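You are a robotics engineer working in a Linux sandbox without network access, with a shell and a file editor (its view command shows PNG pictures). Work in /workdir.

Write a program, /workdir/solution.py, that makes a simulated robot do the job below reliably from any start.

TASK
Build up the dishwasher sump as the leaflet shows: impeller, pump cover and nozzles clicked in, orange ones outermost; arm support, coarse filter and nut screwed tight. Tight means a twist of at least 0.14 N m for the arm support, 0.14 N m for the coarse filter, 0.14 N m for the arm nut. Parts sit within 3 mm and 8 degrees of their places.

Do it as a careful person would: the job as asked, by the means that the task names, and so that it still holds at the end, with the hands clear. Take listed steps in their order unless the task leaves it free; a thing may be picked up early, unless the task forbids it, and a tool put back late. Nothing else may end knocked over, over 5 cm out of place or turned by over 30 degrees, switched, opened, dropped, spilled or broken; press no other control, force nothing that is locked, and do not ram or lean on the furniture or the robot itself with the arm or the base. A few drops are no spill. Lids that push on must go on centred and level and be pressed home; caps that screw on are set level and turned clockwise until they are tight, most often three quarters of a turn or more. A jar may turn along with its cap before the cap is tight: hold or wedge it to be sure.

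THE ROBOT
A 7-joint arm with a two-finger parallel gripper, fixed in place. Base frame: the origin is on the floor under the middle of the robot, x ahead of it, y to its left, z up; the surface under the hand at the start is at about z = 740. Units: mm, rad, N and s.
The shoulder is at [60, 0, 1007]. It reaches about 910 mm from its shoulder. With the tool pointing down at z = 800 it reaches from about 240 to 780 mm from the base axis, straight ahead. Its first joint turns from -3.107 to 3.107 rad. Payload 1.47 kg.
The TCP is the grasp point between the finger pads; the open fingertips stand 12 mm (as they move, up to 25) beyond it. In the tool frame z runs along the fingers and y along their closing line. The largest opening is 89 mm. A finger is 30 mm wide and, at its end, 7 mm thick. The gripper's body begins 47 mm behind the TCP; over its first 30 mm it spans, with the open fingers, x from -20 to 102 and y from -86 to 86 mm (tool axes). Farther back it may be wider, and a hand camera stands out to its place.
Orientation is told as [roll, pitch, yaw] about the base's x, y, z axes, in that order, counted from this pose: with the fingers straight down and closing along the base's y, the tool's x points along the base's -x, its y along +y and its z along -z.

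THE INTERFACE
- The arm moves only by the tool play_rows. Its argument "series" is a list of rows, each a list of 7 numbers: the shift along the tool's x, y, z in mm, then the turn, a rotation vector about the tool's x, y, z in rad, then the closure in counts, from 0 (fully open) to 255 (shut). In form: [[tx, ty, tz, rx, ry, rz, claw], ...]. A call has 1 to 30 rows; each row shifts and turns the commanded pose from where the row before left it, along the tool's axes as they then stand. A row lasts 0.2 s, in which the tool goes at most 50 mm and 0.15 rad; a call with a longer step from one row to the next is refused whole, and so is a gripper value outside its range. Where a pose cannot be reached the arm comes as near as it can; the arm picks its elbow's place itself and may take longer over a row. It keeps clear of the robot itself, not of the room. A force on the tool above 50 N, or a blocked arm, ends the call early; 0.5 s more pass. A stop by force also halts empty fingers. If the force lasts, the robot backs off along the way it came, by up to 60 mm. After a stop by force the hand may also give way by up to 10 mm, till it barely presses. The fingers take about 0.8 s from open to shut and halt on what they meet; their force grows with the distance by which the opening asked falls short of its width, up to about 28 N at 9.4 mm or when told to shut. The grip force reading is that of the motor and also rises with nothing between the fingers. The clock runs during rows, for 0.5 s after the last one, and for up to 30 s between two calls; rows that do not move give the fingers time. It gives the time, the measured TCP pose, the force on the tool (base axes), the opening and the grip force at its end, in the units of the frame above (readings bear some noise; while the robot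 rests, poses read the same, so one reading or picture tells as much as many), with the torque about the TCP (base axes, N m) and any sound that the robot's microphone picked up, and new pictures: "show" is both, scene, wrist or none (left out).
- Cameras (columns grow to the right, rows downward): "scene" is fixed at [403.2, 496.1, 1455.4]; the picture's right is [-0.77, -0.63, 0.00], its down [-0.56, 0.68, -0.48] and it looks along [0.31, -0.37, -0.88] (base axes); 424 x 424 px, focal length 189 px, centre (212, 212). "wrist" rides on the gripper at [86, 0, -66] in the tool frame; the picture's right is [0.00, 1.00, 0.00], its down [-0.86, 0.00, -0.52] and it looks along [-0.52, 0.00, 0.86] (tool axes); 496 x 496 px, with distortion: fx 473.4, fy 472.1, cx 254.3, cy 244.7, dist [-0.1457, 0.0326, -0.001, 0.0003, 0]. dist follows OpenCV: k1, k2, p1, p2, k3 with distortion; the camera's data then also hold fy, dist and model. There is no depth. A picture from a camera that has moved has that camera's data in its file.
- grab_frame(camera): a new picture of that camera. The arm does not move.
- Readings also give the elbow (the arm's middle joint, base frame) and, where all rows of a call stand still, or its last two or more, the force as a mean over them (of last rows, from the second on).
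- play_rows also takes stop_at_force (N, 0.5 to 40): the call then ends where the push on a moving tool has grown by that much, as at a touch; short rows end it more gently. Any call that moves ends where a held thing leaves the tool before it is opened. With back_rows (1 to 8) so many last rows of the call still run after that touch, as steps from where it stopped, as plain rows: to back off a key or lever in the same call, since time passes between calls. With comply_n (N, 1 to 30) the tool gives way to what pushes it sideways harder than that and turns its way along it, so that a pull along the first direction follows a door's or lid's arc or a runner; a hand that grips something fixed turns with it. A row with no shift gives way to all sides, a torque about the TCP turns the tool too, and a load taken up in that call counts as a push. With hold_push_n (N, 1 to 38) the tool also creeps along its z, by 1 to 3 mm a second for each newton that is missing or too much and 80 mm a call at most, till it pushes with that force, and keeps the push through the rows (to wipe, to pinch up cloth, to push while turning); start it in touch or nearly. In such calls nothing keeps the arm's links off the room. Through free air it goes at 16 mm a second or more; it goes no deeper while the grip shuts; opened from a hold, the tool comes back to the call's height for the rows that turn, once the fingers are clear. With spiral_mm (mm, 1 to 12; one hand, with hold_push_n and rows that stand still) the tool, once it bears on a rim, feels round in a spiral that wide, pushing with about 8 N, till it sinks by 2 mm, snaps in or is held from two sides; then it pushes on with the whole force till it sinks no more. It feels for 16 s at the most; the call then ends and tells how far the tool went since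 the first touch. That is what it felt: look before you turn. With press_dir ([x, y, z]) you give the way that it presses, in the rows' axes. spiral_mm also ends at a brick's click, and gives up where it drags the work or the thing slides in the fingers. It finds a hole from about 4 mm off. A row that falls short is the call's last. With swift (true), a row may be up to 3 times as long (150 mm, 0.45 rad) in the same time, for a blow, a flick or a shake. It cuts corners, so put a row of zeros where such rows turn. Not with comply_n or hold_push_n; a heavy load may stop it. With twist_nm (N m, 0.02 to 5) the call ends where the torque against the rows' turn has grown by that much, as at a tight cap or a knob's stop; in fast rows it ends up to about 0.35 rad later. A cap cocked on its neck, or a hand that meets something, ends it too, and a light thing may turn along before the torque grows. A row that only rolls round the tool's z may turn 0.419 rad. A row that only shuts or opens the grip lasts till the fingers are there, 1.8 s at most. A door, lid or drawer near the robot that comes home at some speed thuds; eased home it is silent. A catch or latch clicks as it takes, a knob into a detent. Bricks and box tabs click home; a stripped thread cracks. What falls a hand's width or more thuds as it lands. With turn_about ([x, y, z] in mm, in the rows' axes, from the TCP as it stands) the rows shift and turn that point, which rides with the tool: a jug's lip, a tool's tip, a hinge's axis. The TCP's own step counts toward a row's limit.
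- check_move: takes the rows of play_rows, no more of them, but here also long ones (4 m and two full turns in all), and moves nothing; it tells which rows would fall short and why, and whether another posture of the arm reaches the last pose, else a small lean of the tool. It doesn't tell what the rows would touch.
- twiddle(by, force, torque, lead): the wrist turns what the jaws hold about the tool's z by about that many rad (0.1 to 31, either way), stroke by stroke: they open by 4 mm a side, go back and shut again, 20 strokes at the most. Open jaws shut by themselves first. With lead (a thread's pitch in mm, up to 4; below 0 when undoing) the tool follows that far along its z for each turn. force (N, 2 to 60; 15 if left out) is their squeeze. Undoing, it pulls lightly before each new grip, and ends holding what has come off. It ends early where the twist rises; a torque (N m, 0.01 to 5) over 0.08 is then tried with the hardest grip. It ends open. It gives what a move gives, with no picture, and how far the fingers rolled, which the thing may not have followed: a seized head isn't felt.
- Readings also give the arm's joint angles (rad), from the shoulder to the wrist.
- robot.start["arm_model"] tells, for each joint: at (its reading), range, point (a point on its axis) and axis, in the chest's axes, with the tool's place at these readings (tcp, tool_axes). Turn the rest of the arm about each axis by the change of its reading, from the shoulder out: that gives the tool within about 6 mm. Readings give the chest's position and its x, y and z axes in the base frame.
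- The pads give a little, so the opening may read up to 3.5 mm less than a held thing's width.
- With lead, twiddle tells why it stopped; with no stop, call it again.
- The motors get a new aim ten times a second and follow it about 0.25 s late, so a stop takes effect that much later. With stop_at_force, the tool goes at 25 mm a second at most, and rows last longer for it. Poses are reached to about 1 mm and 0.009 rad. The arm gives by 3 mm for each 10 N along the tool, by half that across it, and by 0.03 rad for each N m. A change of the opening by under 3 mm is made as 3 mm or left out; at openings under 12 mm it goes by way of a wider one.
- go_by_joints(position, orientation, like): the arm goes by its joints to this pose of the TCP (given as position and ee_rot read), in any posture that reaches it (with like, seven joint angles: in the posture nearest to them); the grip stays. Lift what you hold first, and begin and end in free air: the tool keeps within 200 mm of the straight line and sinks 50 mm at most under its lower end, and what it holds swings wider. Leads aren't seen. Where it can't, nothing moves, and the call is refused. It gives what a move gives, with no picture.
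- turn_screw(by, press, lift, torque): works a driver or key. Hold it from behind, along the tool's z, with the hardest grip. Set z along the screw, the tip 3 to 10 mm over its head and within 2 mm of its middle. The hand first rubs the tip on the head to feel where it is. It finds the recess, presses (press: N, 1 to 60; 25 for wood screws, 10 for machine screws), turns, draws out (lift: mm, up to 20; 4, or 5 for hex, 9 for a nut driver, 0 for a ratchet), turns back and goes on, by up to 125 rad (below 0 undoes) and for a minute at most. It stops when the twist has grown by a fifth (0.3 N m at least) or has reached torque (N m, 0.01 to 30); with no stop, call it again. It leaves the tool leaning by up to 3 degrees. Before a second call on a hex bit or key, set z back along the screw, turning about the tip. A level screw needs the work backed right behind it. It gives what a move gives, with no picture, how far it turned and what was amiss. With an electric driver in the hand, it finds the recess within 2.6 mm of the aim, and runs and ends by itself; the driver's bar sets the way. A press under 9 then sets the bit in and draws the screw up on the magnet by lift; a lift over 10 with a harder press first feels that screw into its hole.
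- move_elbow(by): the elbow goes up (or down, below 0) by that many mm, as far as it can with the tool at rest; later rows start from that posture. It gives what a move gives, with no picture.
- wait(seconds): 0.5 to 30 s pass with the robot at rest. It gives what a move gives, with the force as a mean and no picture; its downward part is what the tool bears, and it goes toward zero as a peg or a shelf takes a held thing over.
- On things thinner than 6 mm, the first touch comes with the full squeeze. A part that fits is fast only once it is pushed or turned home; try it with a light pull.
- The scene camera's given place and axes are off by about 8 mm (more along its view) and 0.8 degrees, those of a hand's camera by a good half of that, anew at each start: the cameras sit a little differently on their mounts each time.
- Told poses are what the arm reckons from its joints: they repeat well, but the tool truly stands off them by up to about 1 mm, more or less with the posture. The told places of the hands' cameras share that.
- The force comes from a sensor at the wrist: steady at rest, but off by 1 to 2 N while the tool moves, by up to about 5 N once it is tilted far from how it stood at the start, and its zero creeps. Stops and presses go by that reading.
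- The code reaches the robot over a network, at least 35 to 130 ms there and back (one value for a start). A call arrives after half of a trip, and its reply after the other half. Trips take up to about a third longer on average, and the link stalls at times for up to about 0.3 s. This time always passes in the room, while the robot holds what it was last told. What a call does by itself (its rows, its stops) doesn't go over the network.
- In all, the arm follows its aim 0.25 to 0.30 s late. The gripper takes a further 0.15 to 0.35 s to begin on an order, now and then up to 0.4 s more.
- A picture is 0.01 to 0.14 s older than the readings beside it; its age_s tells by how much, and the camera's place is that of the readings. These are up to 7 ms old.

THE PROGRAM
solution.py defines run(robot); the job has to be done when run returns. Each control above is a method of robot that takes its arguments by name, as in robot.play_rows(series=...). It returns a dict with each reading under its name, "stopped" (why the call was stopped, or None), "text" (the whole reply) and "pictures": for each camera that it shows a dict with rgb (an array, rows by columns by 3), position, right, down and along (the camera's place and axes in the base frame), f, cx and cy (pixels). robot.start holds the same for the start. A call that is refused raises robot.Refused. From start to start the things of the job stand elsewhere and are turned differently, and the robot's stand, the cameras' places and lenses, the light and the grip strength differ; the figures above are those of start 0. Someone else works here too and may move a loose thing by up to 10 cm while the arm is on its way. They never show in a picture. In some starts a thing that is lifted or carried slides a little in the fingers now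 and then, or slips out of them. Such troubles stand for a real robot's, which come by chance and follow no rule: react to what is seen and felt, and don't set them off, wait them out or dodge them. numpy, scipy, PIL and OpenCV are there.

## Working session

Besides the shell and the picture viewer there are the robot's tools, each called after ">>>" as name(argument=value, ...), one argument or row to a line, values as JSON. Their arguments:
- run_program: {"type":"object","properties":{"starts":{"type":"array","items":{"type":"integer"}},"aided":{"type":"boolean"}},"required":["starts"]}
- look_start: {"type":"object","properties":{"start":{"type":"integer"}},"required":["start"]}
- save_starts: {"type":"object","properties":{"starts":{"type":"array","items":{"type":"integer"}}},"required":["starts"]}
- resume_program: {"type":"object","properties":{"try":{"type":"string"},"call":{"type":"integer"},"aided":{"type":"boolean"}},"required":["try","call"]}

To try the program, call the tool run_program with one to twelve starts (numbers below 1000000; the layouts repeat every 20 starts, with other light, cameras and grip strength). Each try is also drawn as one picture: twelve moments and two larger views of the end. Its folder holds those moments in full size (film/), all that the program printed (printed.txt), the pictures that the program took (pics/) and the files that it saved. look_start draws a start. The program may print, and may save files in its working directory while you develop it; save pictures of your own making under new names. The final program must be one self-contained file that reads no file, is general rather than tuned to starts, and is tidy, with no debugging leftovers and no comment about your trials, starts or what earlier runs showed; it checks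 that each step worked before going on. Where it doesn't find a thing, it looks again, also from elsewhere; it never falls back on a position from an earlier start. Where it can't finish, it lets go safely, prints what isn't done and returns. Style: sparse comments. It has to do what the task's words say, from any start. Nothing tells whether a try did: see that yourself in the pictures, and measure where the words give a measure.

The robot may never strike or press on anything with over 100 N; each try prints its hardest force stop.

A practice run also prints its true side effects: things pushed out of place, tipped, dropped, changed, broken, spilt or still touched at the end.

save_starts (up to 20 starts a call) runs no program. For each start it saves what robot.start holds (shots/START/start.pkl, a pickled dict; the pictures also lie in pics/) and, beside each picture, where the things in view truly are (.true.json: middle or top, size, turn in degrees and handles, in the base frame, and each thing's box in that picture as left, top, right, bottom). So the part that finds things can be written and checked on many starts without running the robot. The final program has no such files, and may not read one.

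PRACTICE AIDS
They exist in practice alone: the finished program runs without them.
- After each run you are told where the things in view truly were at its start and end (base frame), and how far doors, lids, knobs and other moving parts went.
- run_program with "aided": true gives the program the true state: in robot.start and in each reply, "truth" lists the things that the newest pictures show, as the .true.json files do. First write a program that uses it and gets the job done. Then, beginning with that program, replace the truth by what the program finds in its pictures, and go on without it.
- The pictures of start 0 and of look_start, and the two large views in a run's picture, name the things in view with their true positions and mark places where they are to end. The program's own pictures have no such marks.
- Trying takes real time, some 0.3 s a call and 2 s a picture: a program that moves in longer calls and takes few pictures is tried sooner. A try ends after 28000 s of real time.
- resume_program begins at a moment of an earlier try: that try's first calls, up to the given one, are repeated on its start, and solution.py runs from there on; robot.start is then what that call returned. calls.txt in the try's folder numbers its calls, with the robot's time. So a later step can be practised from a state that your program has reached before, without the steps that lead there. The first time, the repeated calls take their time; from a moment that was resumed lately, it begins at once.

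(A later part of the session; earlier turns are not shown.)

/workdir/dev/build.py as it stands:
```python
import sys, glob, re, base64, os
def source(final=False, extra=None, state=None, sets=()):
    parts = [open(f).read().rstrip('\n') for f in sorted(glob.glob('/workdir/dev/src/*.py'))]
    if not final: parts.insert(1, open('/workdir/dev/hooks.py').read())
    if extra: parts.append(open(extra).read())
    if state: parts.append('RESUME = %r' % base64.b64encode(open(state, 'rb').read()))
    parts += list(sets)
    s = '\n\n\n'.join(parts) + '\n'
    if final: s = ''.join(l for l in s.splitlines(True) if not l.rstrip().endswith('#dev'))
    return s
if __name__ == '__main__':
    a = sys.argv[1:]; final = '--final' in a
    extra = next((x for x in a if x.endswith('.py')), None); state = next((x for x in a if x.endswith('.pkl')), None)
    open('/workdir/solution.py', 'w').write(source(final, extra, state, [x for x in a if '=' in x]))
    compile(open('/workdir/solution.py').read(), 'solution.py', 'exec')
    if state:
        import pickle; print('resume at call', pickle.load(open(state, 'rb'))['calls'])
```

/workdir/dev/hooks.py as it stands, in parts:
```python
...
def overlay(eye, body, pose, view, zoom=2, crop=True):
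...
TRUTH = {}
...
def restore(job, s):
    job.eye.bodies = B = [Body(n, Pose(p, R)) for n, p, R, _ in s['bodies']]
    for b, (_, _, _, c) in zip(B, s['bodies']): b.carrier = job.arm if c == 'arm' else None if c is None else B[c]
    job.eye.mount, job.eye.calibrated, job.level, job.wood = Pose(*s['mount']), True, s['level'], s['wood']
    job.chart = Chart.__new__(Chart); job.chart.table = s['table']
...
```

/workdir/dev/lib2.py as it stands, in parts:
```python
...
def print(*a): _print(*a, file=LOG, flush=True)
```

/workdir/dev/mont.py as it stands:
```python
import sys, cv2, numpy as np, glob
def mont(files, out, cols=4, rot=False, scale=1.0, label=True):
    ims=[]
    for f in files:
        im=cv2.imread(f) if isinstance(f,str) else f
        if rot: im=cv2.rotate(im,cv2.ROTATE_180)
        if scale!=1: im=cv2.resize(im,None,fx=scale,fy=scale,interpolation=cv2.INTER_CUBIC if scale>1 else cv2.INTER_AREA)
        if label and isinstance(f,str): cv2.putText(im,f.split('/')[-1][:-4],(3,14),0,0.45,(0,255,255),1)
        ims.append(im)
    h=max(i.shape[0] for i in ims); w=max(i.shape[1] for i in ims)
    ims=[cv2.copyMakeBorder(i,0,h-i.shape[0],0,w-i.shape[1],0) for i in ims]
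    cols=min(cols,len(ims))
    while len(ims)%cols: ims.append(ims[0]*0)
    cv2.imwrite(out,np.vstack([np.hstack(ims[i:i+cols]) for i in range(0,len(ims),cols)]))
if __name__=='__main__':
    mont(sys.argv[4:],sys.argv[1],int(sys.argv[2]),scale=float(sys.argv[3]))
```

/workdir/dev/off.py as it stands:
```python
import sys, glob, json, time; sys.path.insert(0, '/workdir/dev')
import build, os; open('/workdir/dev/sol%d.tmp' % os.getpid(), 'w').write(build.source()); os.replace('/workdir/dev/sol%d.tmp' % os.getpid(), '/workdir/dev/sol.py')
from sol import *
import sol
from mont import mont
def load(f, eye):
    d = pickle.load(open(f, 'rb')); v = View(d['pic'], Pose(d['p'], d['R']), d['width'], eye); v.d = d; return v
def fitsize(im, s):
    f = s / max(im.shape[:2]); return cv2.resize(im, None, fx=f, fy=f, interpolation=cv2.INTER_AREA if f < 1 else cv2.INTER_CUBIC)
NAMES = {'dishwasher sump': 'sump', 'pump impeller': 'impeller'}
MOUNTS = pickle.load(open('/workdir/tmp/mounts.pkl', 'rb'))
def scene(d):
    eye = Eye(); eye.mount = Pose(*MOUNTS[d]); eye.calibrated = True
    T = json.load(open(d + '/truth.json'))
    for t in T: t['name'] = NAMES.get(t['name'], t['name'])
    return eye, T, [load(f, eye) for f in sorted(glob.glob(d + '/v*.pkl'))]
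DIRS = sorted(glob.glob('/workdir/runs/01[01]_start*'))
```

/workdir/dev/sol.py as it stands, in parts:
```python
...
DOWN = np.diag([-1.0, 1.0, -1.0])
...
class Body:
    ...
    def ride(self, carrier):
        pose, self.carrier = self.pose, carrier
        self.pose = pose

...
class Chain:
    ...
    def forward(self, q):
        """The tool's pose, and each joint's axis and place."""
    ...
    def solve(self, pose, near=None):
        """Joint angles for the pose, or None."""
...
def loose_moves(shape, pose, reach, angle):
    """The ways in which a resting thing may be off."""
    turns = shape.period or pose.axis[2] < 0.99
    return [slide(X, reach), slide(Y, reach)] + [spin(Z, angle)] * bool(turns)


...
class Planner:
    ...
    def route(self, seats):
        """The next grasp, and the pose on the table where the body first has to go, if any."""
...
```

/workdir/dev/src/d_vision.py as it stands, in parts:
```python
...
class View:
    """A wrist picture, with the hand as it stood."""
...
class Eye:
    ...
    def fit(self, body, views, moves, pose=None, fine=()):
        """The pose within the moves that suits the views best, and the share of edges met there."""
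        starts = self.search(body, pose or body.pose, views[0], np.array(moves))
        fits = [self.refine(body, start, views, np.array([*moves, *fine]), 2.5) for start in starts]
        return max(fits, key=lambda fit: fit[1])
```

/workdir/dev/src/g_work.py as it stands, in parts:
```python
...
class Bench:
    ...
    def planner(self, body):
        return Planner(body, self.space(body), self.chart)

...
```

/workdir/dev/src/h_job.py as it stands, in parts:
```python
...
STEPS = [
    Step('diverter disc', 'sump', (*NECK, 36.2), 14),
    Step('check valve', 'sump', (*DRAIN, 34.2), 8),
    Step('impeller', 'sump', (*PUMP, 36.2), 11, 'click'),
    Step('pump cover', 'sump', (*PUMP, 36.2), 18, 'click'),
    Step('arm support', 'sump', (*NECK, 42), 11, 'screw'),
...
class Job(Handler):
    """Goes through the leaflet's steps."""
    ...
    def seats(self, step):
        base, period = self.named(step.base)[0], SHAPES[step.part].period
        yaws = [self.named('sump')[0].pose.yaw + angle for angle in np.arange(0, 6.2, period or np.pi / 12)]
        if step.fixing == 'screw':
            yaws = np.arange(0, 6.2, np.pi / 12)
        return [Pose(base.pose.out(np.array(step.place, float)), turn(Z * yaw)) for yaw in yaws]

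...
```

```bash
cd /workdir; wc -l solution.py; cut -c1-260 runs/013_start1/log.txt | sed -n '38,400p'
```

```text
1447 solution.py
[38 65]    . play_ {'series': 1, 'show': 'wrist'} p [520.9, 28.7, 899.8] F [ 0.09 -0.04  0.06] T [0.0, 0.01, 0.0] w 88.7  
[39 68]    . go_by {} p [520.7, 28.5, 899.9] F [0.4 0.1 0. ] T [-0.01, 0.06, 0.0] w 88.7  
[40 68]    . play_ {'series': 1, 'show': 'wrist'} p [520.6, 28.5, 899.9] F [ 0.31  0.01 -0.18] T [-0.01, 0.06, 0.0] w 88.7  
[41 71]    . go_by {} p [520.6, 28.7, 899.9] F [-0.2  0.   0.3] T [-0.01, -0.02, 0.01] w 88.7  
[42 72]    . play_ {'series': 1, 'show': 'wrist'} p [520.6, 28.7, 899.9] F [0.   0.05 0.35] T [-0.01, 0.01, 0.0] w 88.7  
[42 72] calibrated [517.71  28.25 739.97] -1.6155213534443575 0.8345940550354551 [0.77 5.73 1.74] [0.9  0.06 1.38]
[42 72] === STEP 0 diverter disc after call 42 cpu 18
[42 72] route diverter disc [ 379.56 -211.32  747.97] Hold(width=18, low=5.5, high=15, across=None) 0.0 1.2539205046034092 None
[43 86]    . play_ {'series': 1} p [520.6, 28.7, 899.9] F [0.02 0.05 0.26] T [0.01, 0.02, 0.0] w 32.8  
[44 88]    . go_by {} p [379.2, -211.3, 900.4] F [ 0.  -0.2  0. ] T [0.02, 0.01, -0.01] w 32.8  
[45 89]    . go_by {} p [380.0, -211.1, 815.5] F [-0.2  0.1 -0.2] T [-0.01, -0.03, 0.0] w 32.8  
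[46 90]    . play_ {'series': 1, 'show': 'wrist'} p [379.8, -211.1, 815.4] F [ 0.   -0.13 -0.49] T [0.04, 0.01, 0.0] w 32.8  
[46 90] measure #1 diverter disc share 0.85 moved [-0.34  0.34  0.  ] tool [-0.06  0.48  0.  ] rot [0.   0.   0.06] ERR [ 0.22 -0.98 -0.03] tilt 0.0/0.0 yaw 96.9/97.0
[47 91]    . play_ {'series': 1} p [379.4, -211.1, 801.5] F [ 0.6 -0.3  0. ] T [0.04, 0.09, 0.01] w 32.8  
[48 93]    . play_ {'series': 6, 'stop_at_force': 9} p [379.1, -211.1, 770.2] F [ 0.14  0.04 -0.25] T [-0.03, 0.04, 0.01] w 32.8  
[49 95]    . play_ {'series': 1} p [379.1, -211.1, 770.2] F [ 0.29  0.17 -0.18] T [0.0, 0.06, 0.01] w 18.0  
[50 96]    . play_ {'series': 1, 'show': 'wrist'} p [379.1, -211.1, 770.2] F [ 0.29  0.12 -0.13] T [-0.01, 0.07, 0.01] w 18.0  
[50 96] closed #2 diverter disc share 0.85 moved [0.15 0.2  0.  ] tool [-0.25  0.    0.  ] rot [0. 0. 0.] ERR [ 0.36 -0.76 -0.03] tilt 0.0/0.0 yaw 96.9/97.0
[51 97]    . play_ {'series': 3} p [378.8, -210.5, 809.9] F [ 0.3 -0.2 -0.4] T [0.03, 0.05, 0.0] w 18.0  
[52 98]    . go_by {} p [378.9, -210.8, 892.4] F [-0.1 -0.6 -0.4] T [0.09, 0.0, 0.0] w 18.0  
[53 102]    . go_by {} p [515.4, -36.2, 892.7] F [ 0.4  0.  -0.3] T [0.01, 0.06, 0.01] w 18.0  
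[54 103]    . go_by {} p [515.2, -36.1, 842.7] F [-0.5  0.1  0.2] T [-0.02, -0.07, 0.0] w 18.0  
[55 104]    . play_ {'series': 1, 'show': 'wrist'} p [514.9, -36.5, 842.8] F [ 0.29 -0.29 -0.15] T [0.05, 0.05, 0.0] w 18.0  
[55 104] still #3 diverter disc share 0.82 moved [ 0.72 -0.11 -0.  ] tool [ 0.46  0.57 -0.  ] rot [ 0.   -0.    0.05] ERR [ 0.49 -0.73 -0.43] tilt 0.0/0.0 yaw -92.8/-93.0
[55 104] slid #4 diverter disc share 0.86 moved [0.86 0.   0.31] tool [ 0.64  0.58 -0.31] rot [ 0.   -0.07 -0.01] ERR [ 0.63 -0.61 -0.12] tilt 0.1/0.0 yaw -92.8/-93.0
[55 104] base #5 sump share 0.67 moved [ 0.08 -0.19  0.  ] tool [-0.06  0.19  0.  ] rot [0.   0.   0.03] ERR [ 0.8  -0.93  0.47] tilt 0.0/0.0 yaw -92.6/-93.0
[56 105]    . play_ {'series': 2} p [514.5, -36.5, 826.7] F [ 0.3 -0.1 -0.1] T [0.0, 0.04, 0.01] w 18.0  
[57 107]    . play_ {'series': 8, 'stop_at_force': 4} p [514.5, -36.4, 806.1] F [-1.31 -0.4   4.21] T [0.1, 0.0, 0.01] w 18.0 STOP stopped in row 8: the force on the tool changed by as much as was asked; the commanded pose now lies on the row's line, as far al
[57 107] first contact [ 0.19  0.28 -0.3 ]
[58 109]    . play_ {'series': 1} p [514.5, -36.4, 806.1] F [-0.02 -0.54  0.45] T [0.09, -0.03, 0.01] w 26.7  
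[59 110]    . play_ {'series': 3} p [514.4, -36.7, 851.7] F [ 0.4 -0.1  0. ] T [0.02, 0.05, 0.0] w 26.7  
[60 111]    . play_ {'series': 1, 'show': 'wrist'} p [514.5, -36.7, 851.3] F [ 0.33 -0.01  0.16] T [0.02, 0.07, 0.0] w 26.7  
[60 111] seated #6 diverter disc share 0.73 moved [ 0.    0.   -0.69] tool [0.   0.   0.69] rot [0.   0.   0.04] ERR [ 0.86 -0.87 -0.51] tilt 0.0/0.0 yaw -92.6/-93.0
[60 111] === STEP 1 check valve after call 60 cpu 18
[60 111] route check valve [ 368.61 -286.96  751.87] Hold(width=12, low=11, high=22, across=None) 0.0 1.0665512251710492 None
[61 112]    . play_ {'series': 1} p [514.4, -36.7, 851.4] F [0.3  0.   0.15] T [-0.01, 0.05, 0.0] w 26.7  
[62 114]    . go_by {} p [368.3, -287.6, 901.5] F [-0.2 -0.5  0.1] T [0.07, -0.03, 0.0] w 26.7  
[63 115]    . go_by {} p [368.2, -286.4, 820.7] F [0.1 0.1 0.2] T [-0.01, 0.01, 0.01] w 26.7  
[64 116]    . play_ {'series': 1, 'show': 'wrist'} p [368.5, -286.7, 821.0] F [0.12 0.   0.38] T [-0.01, 0.03, 0.0] w 26.7  
[64 116] measure #7 check valve share 0.81 moved [-0.17  0.63  0.  ] tool [-0.56 -0.32 -0.  ] rot [0. 0. 0.] ERR [ 0.44 -0.33 -0.13] tilt 0.0/0.0 yaw 0.0/-66.0
[65 118]    . play_ {'series': 1} p [368.0, -286.6, 807.2] F [-0.1 -0.6  0. ] T [0.1, -0.01, 0.02] w 26.7  
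[66 120]    . play_ {'series': 6, 'stop_at_force': 9} p [368.3, -285.9, 775.8] F [ 0.19 -0.12 -0.07] T [0.0, 0.04, 0.0] w 26.7  
[67 121]    . play_ {'series': 1} p [368.3, -285.9, 775.8] F [ 0.21 -0.05 -0.13] T [0.01, 0.06, 0.01] w 11.6  
[68 122]    . play_ {'series': 1, 'show': 'wrist'} p [368.3, -285.9, 775.9] F [ 0.19 -0.05 -0.16] T [0.01, 0.02, 0.01] w 11.6  
[68 122] closed #8 check valve share 0.55 moved [-0.35  0.2   0.  ] tool [-0.39  0.11  0.  ] rot [0. 0. 0.] ERR [ 0.22 -1.01 -0.03] tilt 0.0/1.0 yaw 0.0/-66.0
[69 124]    . play_ {'series': 3} p [368.0, -285.6, 815.2] F [ 0.2 -0.3  0.1] T [0.05, 0.04, -0.01] w 11.6  
[70 125]    . go_by {} p [368.2, -285.5, 889.9] F [ 0.  -0.2  0.2] T [0.04, 0.0, 0.0] w 11.6  
[71 127]    . go_by {} p [569.2, 23.9, 890.0] F [ 0.1 -0.6 -0.1] T [0.1, 0.01, 0.0] w 11.6  
[72 129]    . go_by {} p [570.0, 25.3, 840.2] F [ 0.  -0.1 -0.1] T [0.02, 0.0, 0.01] w 11.6  
[73 130]    . play_ {'series': 1, 'show': 'wrist'} p [569.9, 25.2, 840.1] F [ 0.18 -0.06 -0.06] T [0.01, 0.01, 0.0] w 11.6  
[73 130] still #9 check valve share 0.42 moved [-0.47  0.04  0.  ] tool [-0.47 -0.02  0.  ] rot [0. 0. 0.] ERR [ 0.78 -0.83  0.17] tilt 0.1/1.0 yaw 42.5/-24.0
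[73 130] slid #10 check valve share 0.58 moved [-2.78  0.16 -2.2 ] tool [-2.78 -0.04  2.21] rot [ 0.   -0.61 -0.  ] ERR [-1.52 -0.71 -2.03] tilt 0.7/1.0 yaw 42.5/-24.0
[73 130] base #11 sump share 0.76 moved [-0.18  0.44  0.  ] tool [-0.2  -0.43 -0.  ] rot [ 0.   -0.    0.01] ERR [ 0.62 -0.5   0.47] tilt 0.0/0.0 yaw -92.6/-93.0
[74 132]    . play_ {'series': 2} p [571.8, 25.4, 826.4] F [-0.1 -0.2 -0.1] T [0.02, -0.02, 0.01] w 11.6  
[75 133]    . play_ {'series': 7, 'stop_at_force': 4} p [571.7, 25.7, 817.6] F [-0.1 -0.1  0.8] T [0.02, 0.06, 0.0] w 11.6 STOP stopped in row 5: the force on the tool changed by as much as was asked; the commanded pose now lies on the row's line, as far along
[75 133] first contact [ 0.02 -0.27  5.37]
[76 140]    . play_ {'series': 5, 'hold_push_n': 9, 'spiral_mm': 4, 'press_dir': [-0.009999833334166663, 0.0, 0.9999500004166653]} p [568.1, 27.5, 809.7] F [-1.06 -0.34  7.07] T [-0.01, -0.01, 0.0] w 11.6 STOP stopped in row 5: it sank and bears again, or is h
[76 140] spiral [-3.45  1.   -2.54] ool's z of: [3.665, -3.84]
the tool went since the first touch: [-3.6, 1.6, -7.8]
chest position: [0.1, 0.0, 1007.0]
chest axes: [[1.0, 0.0, -0.0001], [0.0, 1.0, 0.0], [0.0001, 0.0, 1.0]]
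stopped in row 5: it sank and bears again, or is held from two sides; the commanded pose is now the measured one
[77 142]    . play_ {'series': 1} p [568.0, 27.6, 809.5] F [ 0.36 -0.26  0.41] T [-0.01, 0.03, 0.0] w 20.0  
[78 143]    . play_ {'series': 3} p [567.6, 27.8, 854.6] F [ 0.7 -0.4  0.1] T [0.07, 0.11, 0.0] w 20.3  
[79 144]    . play_ {'series': 1, 'show': 'wrist'} p [567.7, 27.6, 854.3] F [ 0.54 -0.27 -0.06] T [0.03, 0.07, -0.01] w 20.3  
[79 144] seated #12 check valve share 0.30 moved [ 0.    0.   -0.18] tool [-0.   -0.    0.18] rot [0. 0. 0.] ERR [ 1.57 -0.85 -0.11] tilt 0.0/0.0 yaw 42.4/-23.0
[79 144] === STEP 2 impeller after call 79 cpu 19
[79 144] route impeller [ 424.93 -303.3   748.97] Hold(width=14, low=9.5, high=17, across=None) 0.0 1.4585339828223387 None
[80 145]    . play_ {'series': 1} p [567.7, 27.7, 854.3] F [ 0.56 -0.28 -0.05] T [0.02, 0.09, 0.0] w 28.4  
[81 147]    . go_by {} p [425.3, -303.2, 904.7] F [ 0.   0.  -0.4] T [0.0, 0.0, 0.0] w 28.4  
[82 148]    . go_by {} p [424.8, -303.1, 819.1] F [-0.3  0.2 -0.4] T [-0.02, -0.02, 0.0] w 28.4  
[83 149]    . play_ {'series': 1, 'show': 'wrist'} p [424.9, -303.4, 819.6] F [-0.01 -0.22 -0.27] T [0.05, -0.01, 0.01] w 28.4  
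[83 149] measure #13 impeller share 0.74 moved [-0.31  0.61  0.  ] tool [-0.38  0.58 -0.  ] rot [0. 0. 0.] ERR [ 0.62 -0.69 -0.03] tilt 0.0/0.0 yaw 0.0/1.0
[84 150]    . play_ {'series': 1} p [424.8, -302.5, 806.0] F [ 0.3 -0.2  0. ] T [0.04, 0.04, 0.0] w 28.4  
[85 153]    . play_ {'series': 6, 'stop_at_force': 9} p [424.5, -302.4, 774.3] F [ 0.32 -0.24 -0.07] T [0.02, 0.03, 0.01] w 28.4  
[86 154]    . play_ {'series': 1} p [424.5, -302.3, 774.3] F [ 0.21 -0.12 -0.14] T [0.04, 0.04, 0.01] w 13.6  
[87 155]    . play_ {'series': 1, 'show': 'wrist'} p [424.5, -302.3, 774.3] F [ 0.22 -0.14 -0.14] T [0.02, 0.02, 0.0] w 13.6  
[87 155] closed #14 impeller share 0.72 moved [ 0.36 -0.38  0.  ] tool [ 0.15 -0.5  -0.  ] rot [0. 0. 0.] ERR [ 0.69 -0.9  -0.03] tilt 0.0/0.0 yaw 0.0/1.0
[88 156]    . play_ {'series': 3} p [424.4, -302.2, 814.4] F [ 0.2 -0.4 -0.6] T [0.06, 0.03, -0.01] w 13.6  
[89 158]    . go_by {} p [424.8, -301.7, 893.9] F [ 0.3  0.2 -0.1] T [-0.02, 0.04, 0.01] w 13.6  
[90 160]    . go_by {} p [467.8, 30.9, 844.1] F [-0.1 -0.4 -0.1] T [0.06, -0.01, 0.0] w 13.6  
[91 161]    . play_ {'series': 1, 'show': 'wrist'} p [467.7, 31.1, 844.1] F [ 0.06 -0.3  -0.06] T [0.04, 0.01, 0.0] w 13.6  
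[91 161] still #15 impeller share 0.64 moved [ 0.37 -0.29  0.  ] tool [0.44 0.17 0.  ] rot [0. 0. 0.] ERR [ 1.33 -0.28 -0.23] tilt 0.1/0.0 yaw 102.5/103.0
[91 161] slid #16 impeller share 0.65 moved [ 0.63 -0.36  0.52] tool [ 0.71  0.15 -0.52] rot [ 0.   -1.23 -0.  ] ERR [ 1.59 -0.35  0.29] tilt 1.2/0.0 yaw 102.5/103.0
[91 161] base #17 sump share 0.81 moved [ 0.17 -0.2   0.  ] tool [0.22 0.14 0.  ] rot [-0. -0.  0.] ERR [ 0.79 -0.7   0.47] tilt 0.0/0.0 yaw -92.6/-93.0
[92 162]    . play_ {'series': 2} p [467.9, 31.3, 827.9] F [ 0.4 -0.1 -0.2] T [0.02, 0.07, 0.01] w 13.6  
[93 164]    . play_ {'series': 7, 'stop_at_force': 4} p [467.3, 30.6, 811.6] F [ 0.  -0.2  0.6] T [0.04, 0.01, 0.0] w 13.6 STOP stopped in row 6: the force on the tool changed by as much as was asked; the commanded pose now lies on the row's line, as far along
[93 164] first contact [ 0.09 -0.34  1.1 ]
[94 166]    . play_ {'series': 8, 'hold_push_n': 25, 'press_dir': [-0.003999989333341868, -0.000999991833345342, 0.9999915000147087]} p [467.4, 30.9, 809.5] F [-10.23  -0.64  21.79] T [-0.01, 0.31, 0.06] w 13.3  {'heard': 'snap'}
[94 166] press [ 0.17 -0.11 -1.  ]
[95 168]    . play_ {'series': 1} p [467.4, 30.9, 809.6] F [-0.12 -0.05  0.26] T [0.0, 0.0, 0.0] w 22.3  
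[96 170]    . play_ {'series': 4} p [467.1, 30.8, 843.8] F [0.1 0.1 0.3] T [-0.02, 0.01, 0.01] w 22.3  
[97 171]    . play_ {'series': 1, 'show': 'wrist'} p [467.3, 30.8, 843.7] F [-0.17 -0.01  0.13] T [-0.01, -0.01, 0.0] w 22.3  
[97 171] seated #18 impeller share 0.69 moved [ 0.    0.   -0.09] tool [-0.    0.    0.09] rot [0. 0. 0.] ERR [ 0.84 -0.43  0.08] tilt 0.0/0.0 yaw 102.4/98.0
[97 171] === STEP 3 pump cover after call 97 cpu 20
[97 171] route pump cover [ 273.2  -213.59  752.47] Hold(width=46.8, low=8.5, high=23, across=None) 0.0 0.9051030928461287 None
[98 172]    . play_ {'series': 1} p [467.3, 30.8, 843.7] F [-0.18  0.05  0.1 ] T [0.01, -0.03, 0.0] w 61.2  
[99 174]    . go_by {} p [272.7, -213.7, 894.1] F [0.6 0.1 0.1] T [-0.01, 0.09, -0.01] w 61.2  
[100 175]    . go_by {} p [273.7, -213.4, 816.8] F [-0.2 -0.7  0.3] T [0.08, -0.05, 0.0] w 61.2  
[101 176]    . play_ {'series': 1, 'show': 'wrist'} p [273.7, -213.4, 816.5] F [ 0.3  -0.34 -0.22] T [0.07, 0.06, 0.01] w 61.2  
[101 176] measure #19 pump cover share 0.83 moved [0.03 0.39 0.  ] tool [-0.25 -0.29  0.  ] rot [0. 0. 0.] ERR [ 0.23 -0.2   0.47] tilt 0.0/0.0 yaw 0.0/-23.0
[102 177]    . play_ {'series': 1} p [273.3, -213.2, 803.0] F [-0.2 -0.5 -0.2] T [0.08, -0.02, 0.0] w 61.2  
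[103 179]    . play_ {'series': 6, 'stop_at_force': 9} p [273.4, -213.6, 771.8] F [ 0.31 -0.46 -0.08] T [0.06, 0.02, 0.01] w 61.2  
[104 181]    . play_ {'series': 1} p [273.0, -212.9, 771.8] F [ 0.17 -0.4  -0.04] T [0.07, 0.01, 0.01] w 46.4  
[105 182]    . play_ {'series': 1, 'show': 'wrist'} p [273.0, -212.9, 771.8] F [ 0.16 -0.4  -0.23] T [0.06, 0.01, 0.01] w 46.4  
[105 182] closed #20 pump cover share 0.63 moved [-0.82  0.21  0.  ] tool [-0.73  0.43  0.  ] rot [0. 0. 0.] ERR [ 0.45 -0.95 -0.53] tilt 0.0/0.0 yaw 0.0/-23.0
[106 184]    . play_ {'series': 3} p [272.7, -213.0, 811.7] F [ 0.3 -0.4 -0.2] T [0.08, 0.04, 0.0] w 46.4  
[107 185]    . go_by {} p [272.8, -212.7, 898.3] F [ 0.3 -0.3 -0.1] T [0.05, 0.04, 0.0] w 46.4  
[108 187]    . go_by {} p [467.6, 30.6, 847.9] F [-0.1 -0.4 -0.2] T [0.07, -0.01, 0.01] w 46.4  
[109 188]    . play_ {'series': 1, 'show': 'wrist'} p [467.8, 30.8, 847.8] F [-0.08 -0.53 -0.35] T [0.08, 0.01, 0.01] w 46.4  
[109 188] still #21 pump cover share 0.66 moved [-0.51 -0.13  0.  ] tool [-0.51  0.16  0.  ] rot [0. 0. 0.] ERR [ 0.62 -0.35  0.47] tilt 0.1/0.0 yaw 42.5/19.0
[109 188] slid #22 pump cover share 0.67 moved [-0.78 -0.13 -0.23] tool [-0.77  0.16  0.23] rot [ 0.   -0.22 -0.  ] ERR [ 0.35 -0.34  0.24] tilt 0.3/0.0 yaw 42.5/19.0
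[109 188] base #23 sump share 0.79 moved [-0.04  0.06  0.  ] tool [-0.05 -0.06  0.  ] rot [-0.   -0.   -0.01] ERR [ 0.75 -0.64  0.47] tilt 0.0/0.0 yaw -92.6/-93.0
[110 189]    . play_ {'series': 2} p [467.4, 30.8, 832.3] F [ 0.3 -0.1 -0.2] T [0.02, 0.06, 0.01] w 46.4  
[111 192]    . play_ {'series': 9, 'stop_at_force': 4} p [468.3, 30.8, 809.1] F [ 0.2 -0.2  0.5] T [0.03, 0.04, 0.01] w 46.4 STOP stopped in row 8: the force on the tool changed by as much as was asked; the commanded pose now lies on the row's line, as far alo
[111 192] first contact [0.3  0.03 1.1 ]
[112 194]    . play_ {'series': 8, 'hold_push_n': 25, 'press_dir': [0.001999998666666933, 6.776263578034403e-21, 0.9999980000006667]} p [469.1, 30.7, 805.8] F [-8.97 -1.77 20.85] T [0.06, 0.26, 0.08] w 46.4  {'heard': 'snap'}
[112 194] press [ 1.23 -0.08 -2.2 ]
[113 195]    . play_ {'series': 1} p [469.1, 30.7, 805.7] F [ 0.11 -0.62  0.09] T [0.06, 0.02, 0.01] w 55.1  
[114 196]    . play_ {'series': 3} p [467.8, 30.8, 839.6] F [ 0.  -0.3 -0.5] T [0.05, 0.01, 0.0] w 55.1  
[115 197]    . play_ {'series': 1, 'show': 'wrist'} p [467.9, 30.8, 839.3] F [ 0.02 -0.26 -0.41] T [0.04, 0.0, 0.0] w 55.1  
[115 197] seated #24 pump cover share 0.72 moved [0.   0.   0.13] tool [ 0.    0.   -0.13] rot [0. 0. 0.] ERR [ 0.8  -0.38 -0.2 ] tilt 0.0/0.0 yaw 42.4/19.0
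[115 197] === STEP 4 arm support after call 115 cpu 21
[115 197] route arm support [ 521.22 -230.62  765.48] Hold(width=30, low=22, high=62, across=None) -105.00000000000001 0.8071426735566581 [ 548.54 -220.66  785.54]
[116 203]    . play_ {'series': 1} p [467.8, 30.8, 839.3] F [-0.01 -0.28 -0.37] T [0.04, 0.01, 0.0] w 44.4  
[117 206]    . go_by {} p [521.8, -228.4, 862.1] F [ 0.2 -0.3 -0.4] T [0.05, 0.03, -0.01] w 44.4  
[118 207]    . play_ {'series': 1, 'show': 'wrist'} p [522.0, -228.9, 862.7] F [-0.09 -0.22 -0.24] T [0.02, -0.01, 0.0] w 44.4  
[118 207] measure #25 arm support share 0.41 moved [-0.56 -1.33  0.  ] tool [1.43 0.15 0.14] rot [-0.01 -0.    0.11] ERR [ 0.66 -2.95  0.48] tilt 110.8/111.0 yaw -107.1/73.0
[119 208]    . play_ {'series': 1} p [521.3, -232.0, 848.7] F [-0.1 -0.6 -0.3] T [0.08, -0.01, 0.01] w 44.4  
[120 212]    . play_ {'series': 9, 'stop_at_force': 9} p [519.0, -237.0, 786.6] F [ 0.15 -0.36 -0.09] T [0.06, 0.02, 0.0] w 44.4  
[121 214]    . play_ {'series': 1} p [519.1, -237.0, 786.8] F [ 0.13 -0.4  -0.02] T [0.06, -0.01, 0.01] w 29.9  
[122 214]    . play_ {'series': 1, 'show': 'wrist'} p [519.1, -237.0, 786.8] F [ 0.24 -0.42  0.08] T [0.03, -0.01, 0.01] w 29.9  
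[122 214] closed #26 arm support share 0.34 moved [-0.23  2.01  0.  ] tool [-1.84  0.81 -0.18] rot [0. 0. 0.] ERR [-0.61  0.07  0.48] tilt 110.8/111.0 yaw -107.1/74.0
[123 216]    . play_ {'series': 3} p [519.3, -237.4, 826.8] F [ 0.1 -0.3 -0.7] T [0.06, 0.01, 0.01] w 29.9  
[124 219]    . go_by {} p [502.5, -230.9, 822.0] F [-0.1 -0.1 -1.1] T [0.02, -0.02, 0.01] w 29.9  
[125 220]    . play_ {'series': 1, 'show': 'wrist'} p [502.5, -231.0, 821.9] F [-0.01 -0.22 -1.07] T [0.04, 0.02, 0.0] w 29.9  
[125 220] still #27 arm support share 0.36 moved [-0.75 -0.28 -0.08] tool [-0.79  0.11 -0.  ] rot [0. 0. 0.] ERR [ 1.66 -0.52  0.49] tilt 110.9/111.0 yaw 12.4/-166.0
[125 220] slid #28 arm support share 0.37 moved [-1.23 -0.37 -2.02] tool [-1.48  0.08  1.88] rot [-0.    1.12 -0.  ] ERR [ 1.17 -0.6  -1.45] tilt 112.0/111.0 yaw 12.4/-166.0
[126 221]    . play_ {'series': 1} p [502.7, -231.0, 799.5] F [ 0.  -0.4 -0.7] T [0.05, 0.02, 0.02] w 29.9  
[127 223]    . play_ {'series': 8, 'stop_at_force': 3} p [503.1, -231.2, 786.6] F [ 0.6 -0.3 -0.3] T [0.03, 0.04, 0.01] w 29.9 STOP stopped in row 7: the force on the tool changed by as much as was asked; the commanded pose now lies on the row's line, as far a
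[127 223] put down [ 0.2  -0.44 -0.19]
[128 225]    . play_ {'series': 1} p [503.1, -231.1, 786.6] F [ 0.39 -0.19 -0.2 ] T [0.01, 0.03, 0.0] w 40.9  
[129 227]    . play_ {'series': 6} p [495.2, -233.1, 862.7] F [-0.3 -0.2 -0.5] T [0.03, -0.04, 0.0] w 40.9  
[129 227] route arm support [ 497.07 -232.53  765.48] Hold(width=30, low=22, high=62, across=None) 80.0 1.0780476075509533 [ 497.07 -232.53  739.97]
[130 230]    . play_ {'series': 1} p [495.4, -233.0, 862.6] F [-0.1  -0.23 -0.39] T [0.05, -0.03, 0.01] w 44.1  
[131 233]    . go_by {} p [463.9, -239.9, 863.2] F [-0.3  0.3 -0.8] T [-0.01, -0.09, -0.03] w 44.1  
[132 234]    . go_by {} p [464.2, -240.0, 834.2] F [-0.4 -0.4 -1.2] T [0.07, -0.13, 0.03] w 44.1  
[133 235]    . play_ {'series': 1, 'show': 'wrist'} p [463.8, -240.1, 834.1] F [-0.36 -0.14 -0.91] T [0.02, -0.13, -0.01] w 44.1  
[133 235] measure #29 arm support share 0.49 moved [-0.28 -2.21  0.  ] tool [ 0.66 -2.09 -0.39] rot [1.08 0.   1.8 ] ERR [ 0.79 -0.74  0.48] tilt 110.8/111.0 yaw 10.9/-155.0
[134 236]    . play_ {'series': 1} p [470.2, -240.0, 822.2] F [-0.5 -0.4 -0.7] T [0.06, -0.11, 0.03] w 44.1  
[135 239]    . play_ {'series': 7, 'stop_at_force': 9} p [491.7, -235.8, 785.4] F [-0.21 -0.35 -0.78] T [0.02, -0.1, 0.0] w 44.1  
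[136 240]    . play_ {'series': 1} p [491.6, -236.0, 785.6] F [-0.11 -0.35 -0.68] T [0.01, -0.07, 0.0] w 29.6  
[137 241]    . play_ {'series': 1, 'show': 'wrist'} p [491.6, -236.0, 785.6] F [-0.04 -0.5  -0.54] T [0.03, -0.04, 0.02] w 29.6  
[137 241] closed #30 arm support share 0.52 moved [-0.31  0.16  0.  ] tool [ 0.23  0.22 -0.14] rot [0. 0. 0.] ERR [ 0.53 -0.83  0.48] tilt 110.8/111.0 yaw 10.9/-155.0
[138 243]    . play_ {'series': 3} p [491.7, -236.2, 825.9] F [ 0.   0.  -1.6] T [0.01, -0.04, -0.01] w 29.6  
```

```bash
cd /workdir; cat >> dev/off.py <<'E'
class _Rob:
    class Refused(Exception): pass
def job_from(f, q=None):
    """A job (without a robot) and the view, from a report's pickle."""
    d = pickle.load(open(f, 'rb')); s = d['state']; r = _Rob()
    r.start = {**s['start'], 'position': d['p'], 'ee_rot': Rotation.from_matrix(d['R'] @ DOWN).as_euler('xyz'), 'joint angles': np.zeros(7), 'width': d['width'], 'force': [0, 0, 0]}
    job = Job(r); job.start = s['start']; restore(job, s); job.done = s['done']; job.arm.q = job.chain.solve(job.arm.pose)
    job.held = next((b for b in job.eye.bodies if b.carrier is job.arm), None)
    v = View(d['pic'], job.arm.pose, d['width'], job.eye); TRUTH['now'] = d['truth']
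    return job, v, None if d['body'] is None else job.eye.bodies[d['body']]
E
cd dev; python3 - <<'E'
from off import *
job,v,b=job_from('../runs/013_start1/o030.pkl')
job.held=None; b.ride(None)
g,rest=job.planner(b).route(job.seats(STEPS[4]))
tool=(rest+Z*35)@g.tool; print(tool.p,tool.axis); q=job.chain.solve(tool); q0=job.chain.solve(job.arm.pose+Z*40); print(q0,q)
for t in np.linspace(0,1,6):
    T,_,J=job.chain.forward(q0+t*(q-q0)); print(T.p,J[5],J[3])
ims=[]
for n in (8,9,12,25,26,29,14,18,24):
    job,v,b=job_from('../runs/013_start1/o%03d.pkl'%n)
    im=overlay(job.eye,b,b.pose if n not in (25,29) else job.eye.fit(b,[v],loose_moves(b.shape,b.pose,7,.2))[0],v,4); ims.append(fitsize(im,480))
mont(ims,'../tmp/m.png',3)
E
```

```text
Traceback (most recent call last):
  File "<stdin>", line 2, in <module>
  File "/workdir/dev/off.py", line 24, in job_from
    job = Job(r); job.start = s['start']; restore(job, s); job.done = s['done']; job.arm.q = job.chain.solve(job.arm.pose)
  File "/workdir/dev/sol.py", line 1345, in __init__
    super().__init__(robot)
    ~~~~~~~~~~~~~~~~^^^^^^^
  File "/workdir/dev/sol.py", line 1097, in __init__
    self.arm, self.eye = Arm(robot), Eye()
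                         ~~~^^^^^^^
  File "/workdir/dev/sol.py", line 446, in __init__
    self.read(robot.start)
    ~~~~~~~~~^^^^^^^^^^^^^
  File "/workdir/dev/sol.py", line 453, in read
    trace(self, reply)  #dev
    ~~~~~^^^^^^^^^^^^^
  File "/workdir/dev/sol.py", line 116, in trace
    _T[0] = reply['t']
            ~~~~~^^^^^
KeyError: 't'
```

View /workdir/tmp/m.png

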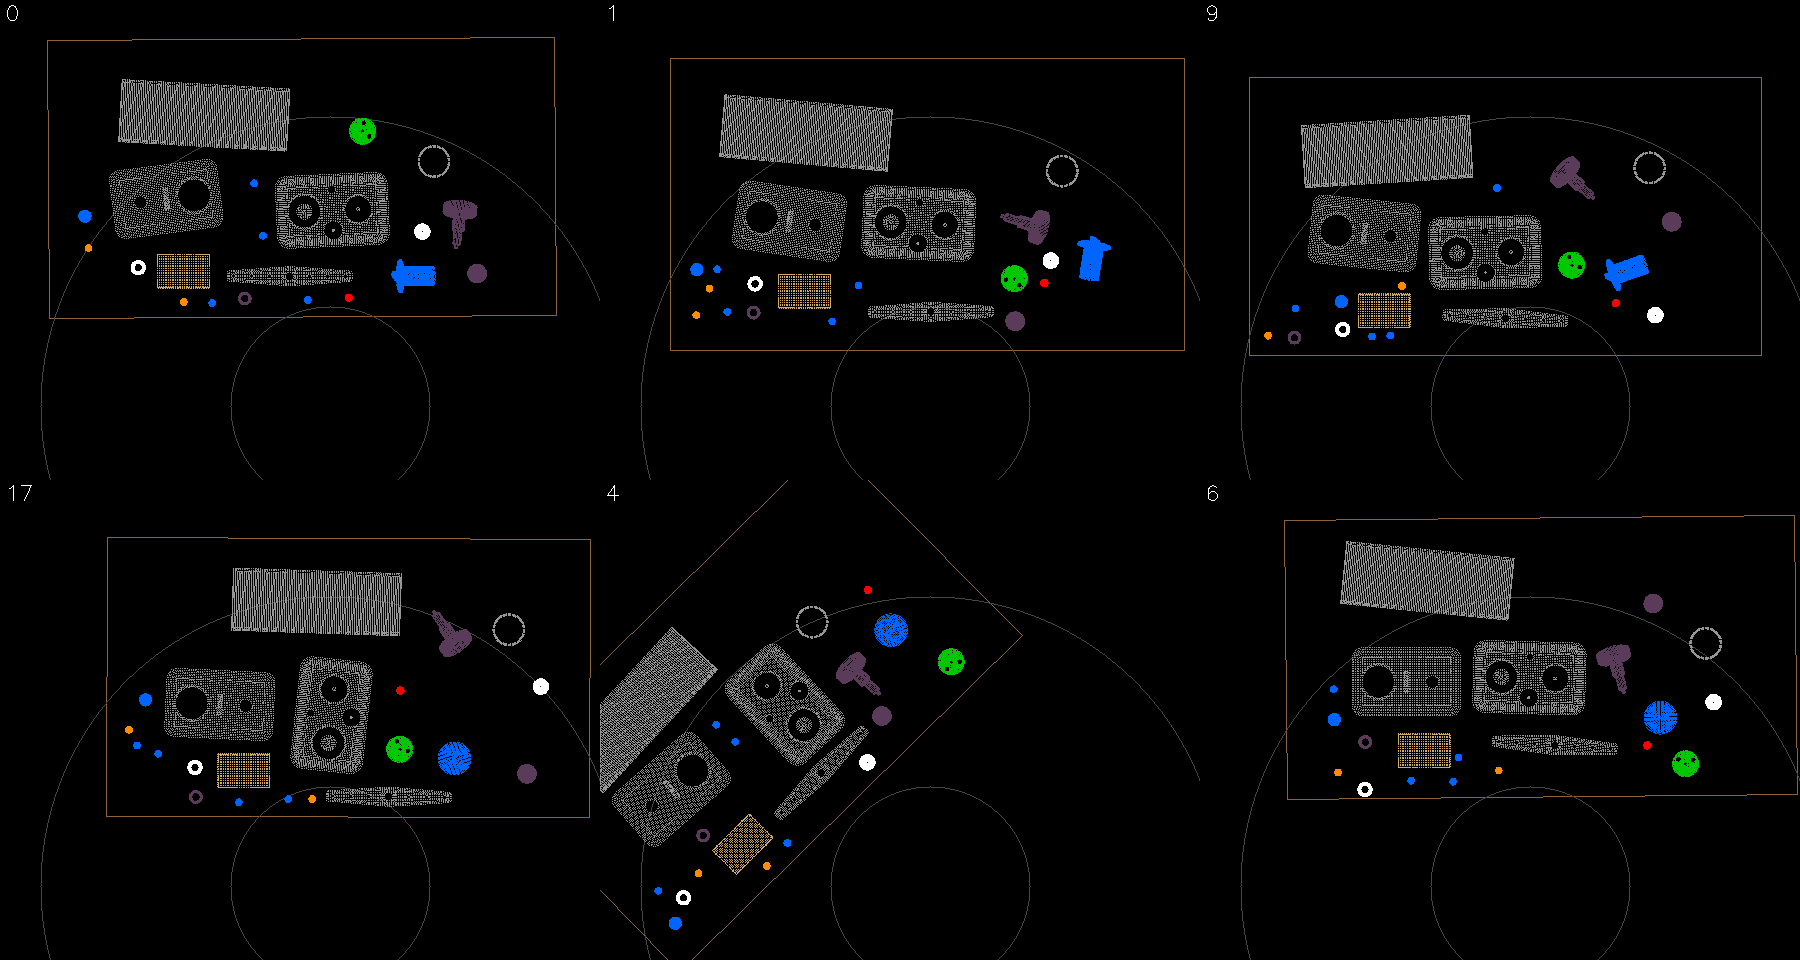

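```bash
cd /workdir/dev; sed -i "s/r.start = {\*\*s\['start'\], /r.start = {**s['start'], 't': 0, /" off.py; python3 - <<'E'
from off import *
job,v,b=job_from('../runs/013_start1/o030.pkl')
job.held=None; b.ride(None)
g,rest=job.planner(b).route(job.seats(STEPS[4]))
tool=(rest+Z*35)@g.tool; print(tool.p,tool.axis); q=job.chain.solve(tool); q0=job.chain.solve(job.arm.pose+Z*40); print(q0,q)
for t in np.linspace(0,1,6):
    T,_,J=job.chain.forward(q0+t*(q-q0)); print(T.p,J[5],J[3])
ims=[]
for n in (8,9,12,25,26,29,14,18,24):
    job,v,b=job_from('../runs/013_start1/o%03d.pkl'%n)
    im=overlay(job.eye,b,b.pose if n not in (25,29) else job.eye.fit(b,[v],loose_moves(b.shape,b.pose,7,.2))[0],v,4); ims.append(fitsize(im,480))
mont(ims,'../tmp/m.png',3)
E
```

```text
[ 478.   -239.47  829.26] [ 0.93  0.34 -0.17]
[-0.57  0.17  0.03  2.38  1.13  0.39  1.38] [-1.04  0.46  0.05  2.37  1.73  1.32 -2.84]
[ 491.61 -236.02  825.64] [ 365.06 -184.64 1044.78] [ 146.47  -54.07 1286.68]
[ 475.43 -221.23  799.72] [ 348.74 -212.41 1024.56] [ 153.64  -71.56 1280.37]
[ 469.16 -208.97  789.3 ] [ 329.06 -237.96 1004.25] [ 157.92  -90.5  1273.16]
[ 470.68 -205.42  792.61] [ 306.35 -260.81  983.91] [ 159.11 -110.43 1265.07]
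[ 475.57 -215.    807.  ] [ 281.05 -280.58  963.63] [ 157.06 -130.88 1256.14]
[ 477.97 -239.5   829.26] [ 253.62 -296.92  943.45] [ 151.73 -151.33 1246.38]
```

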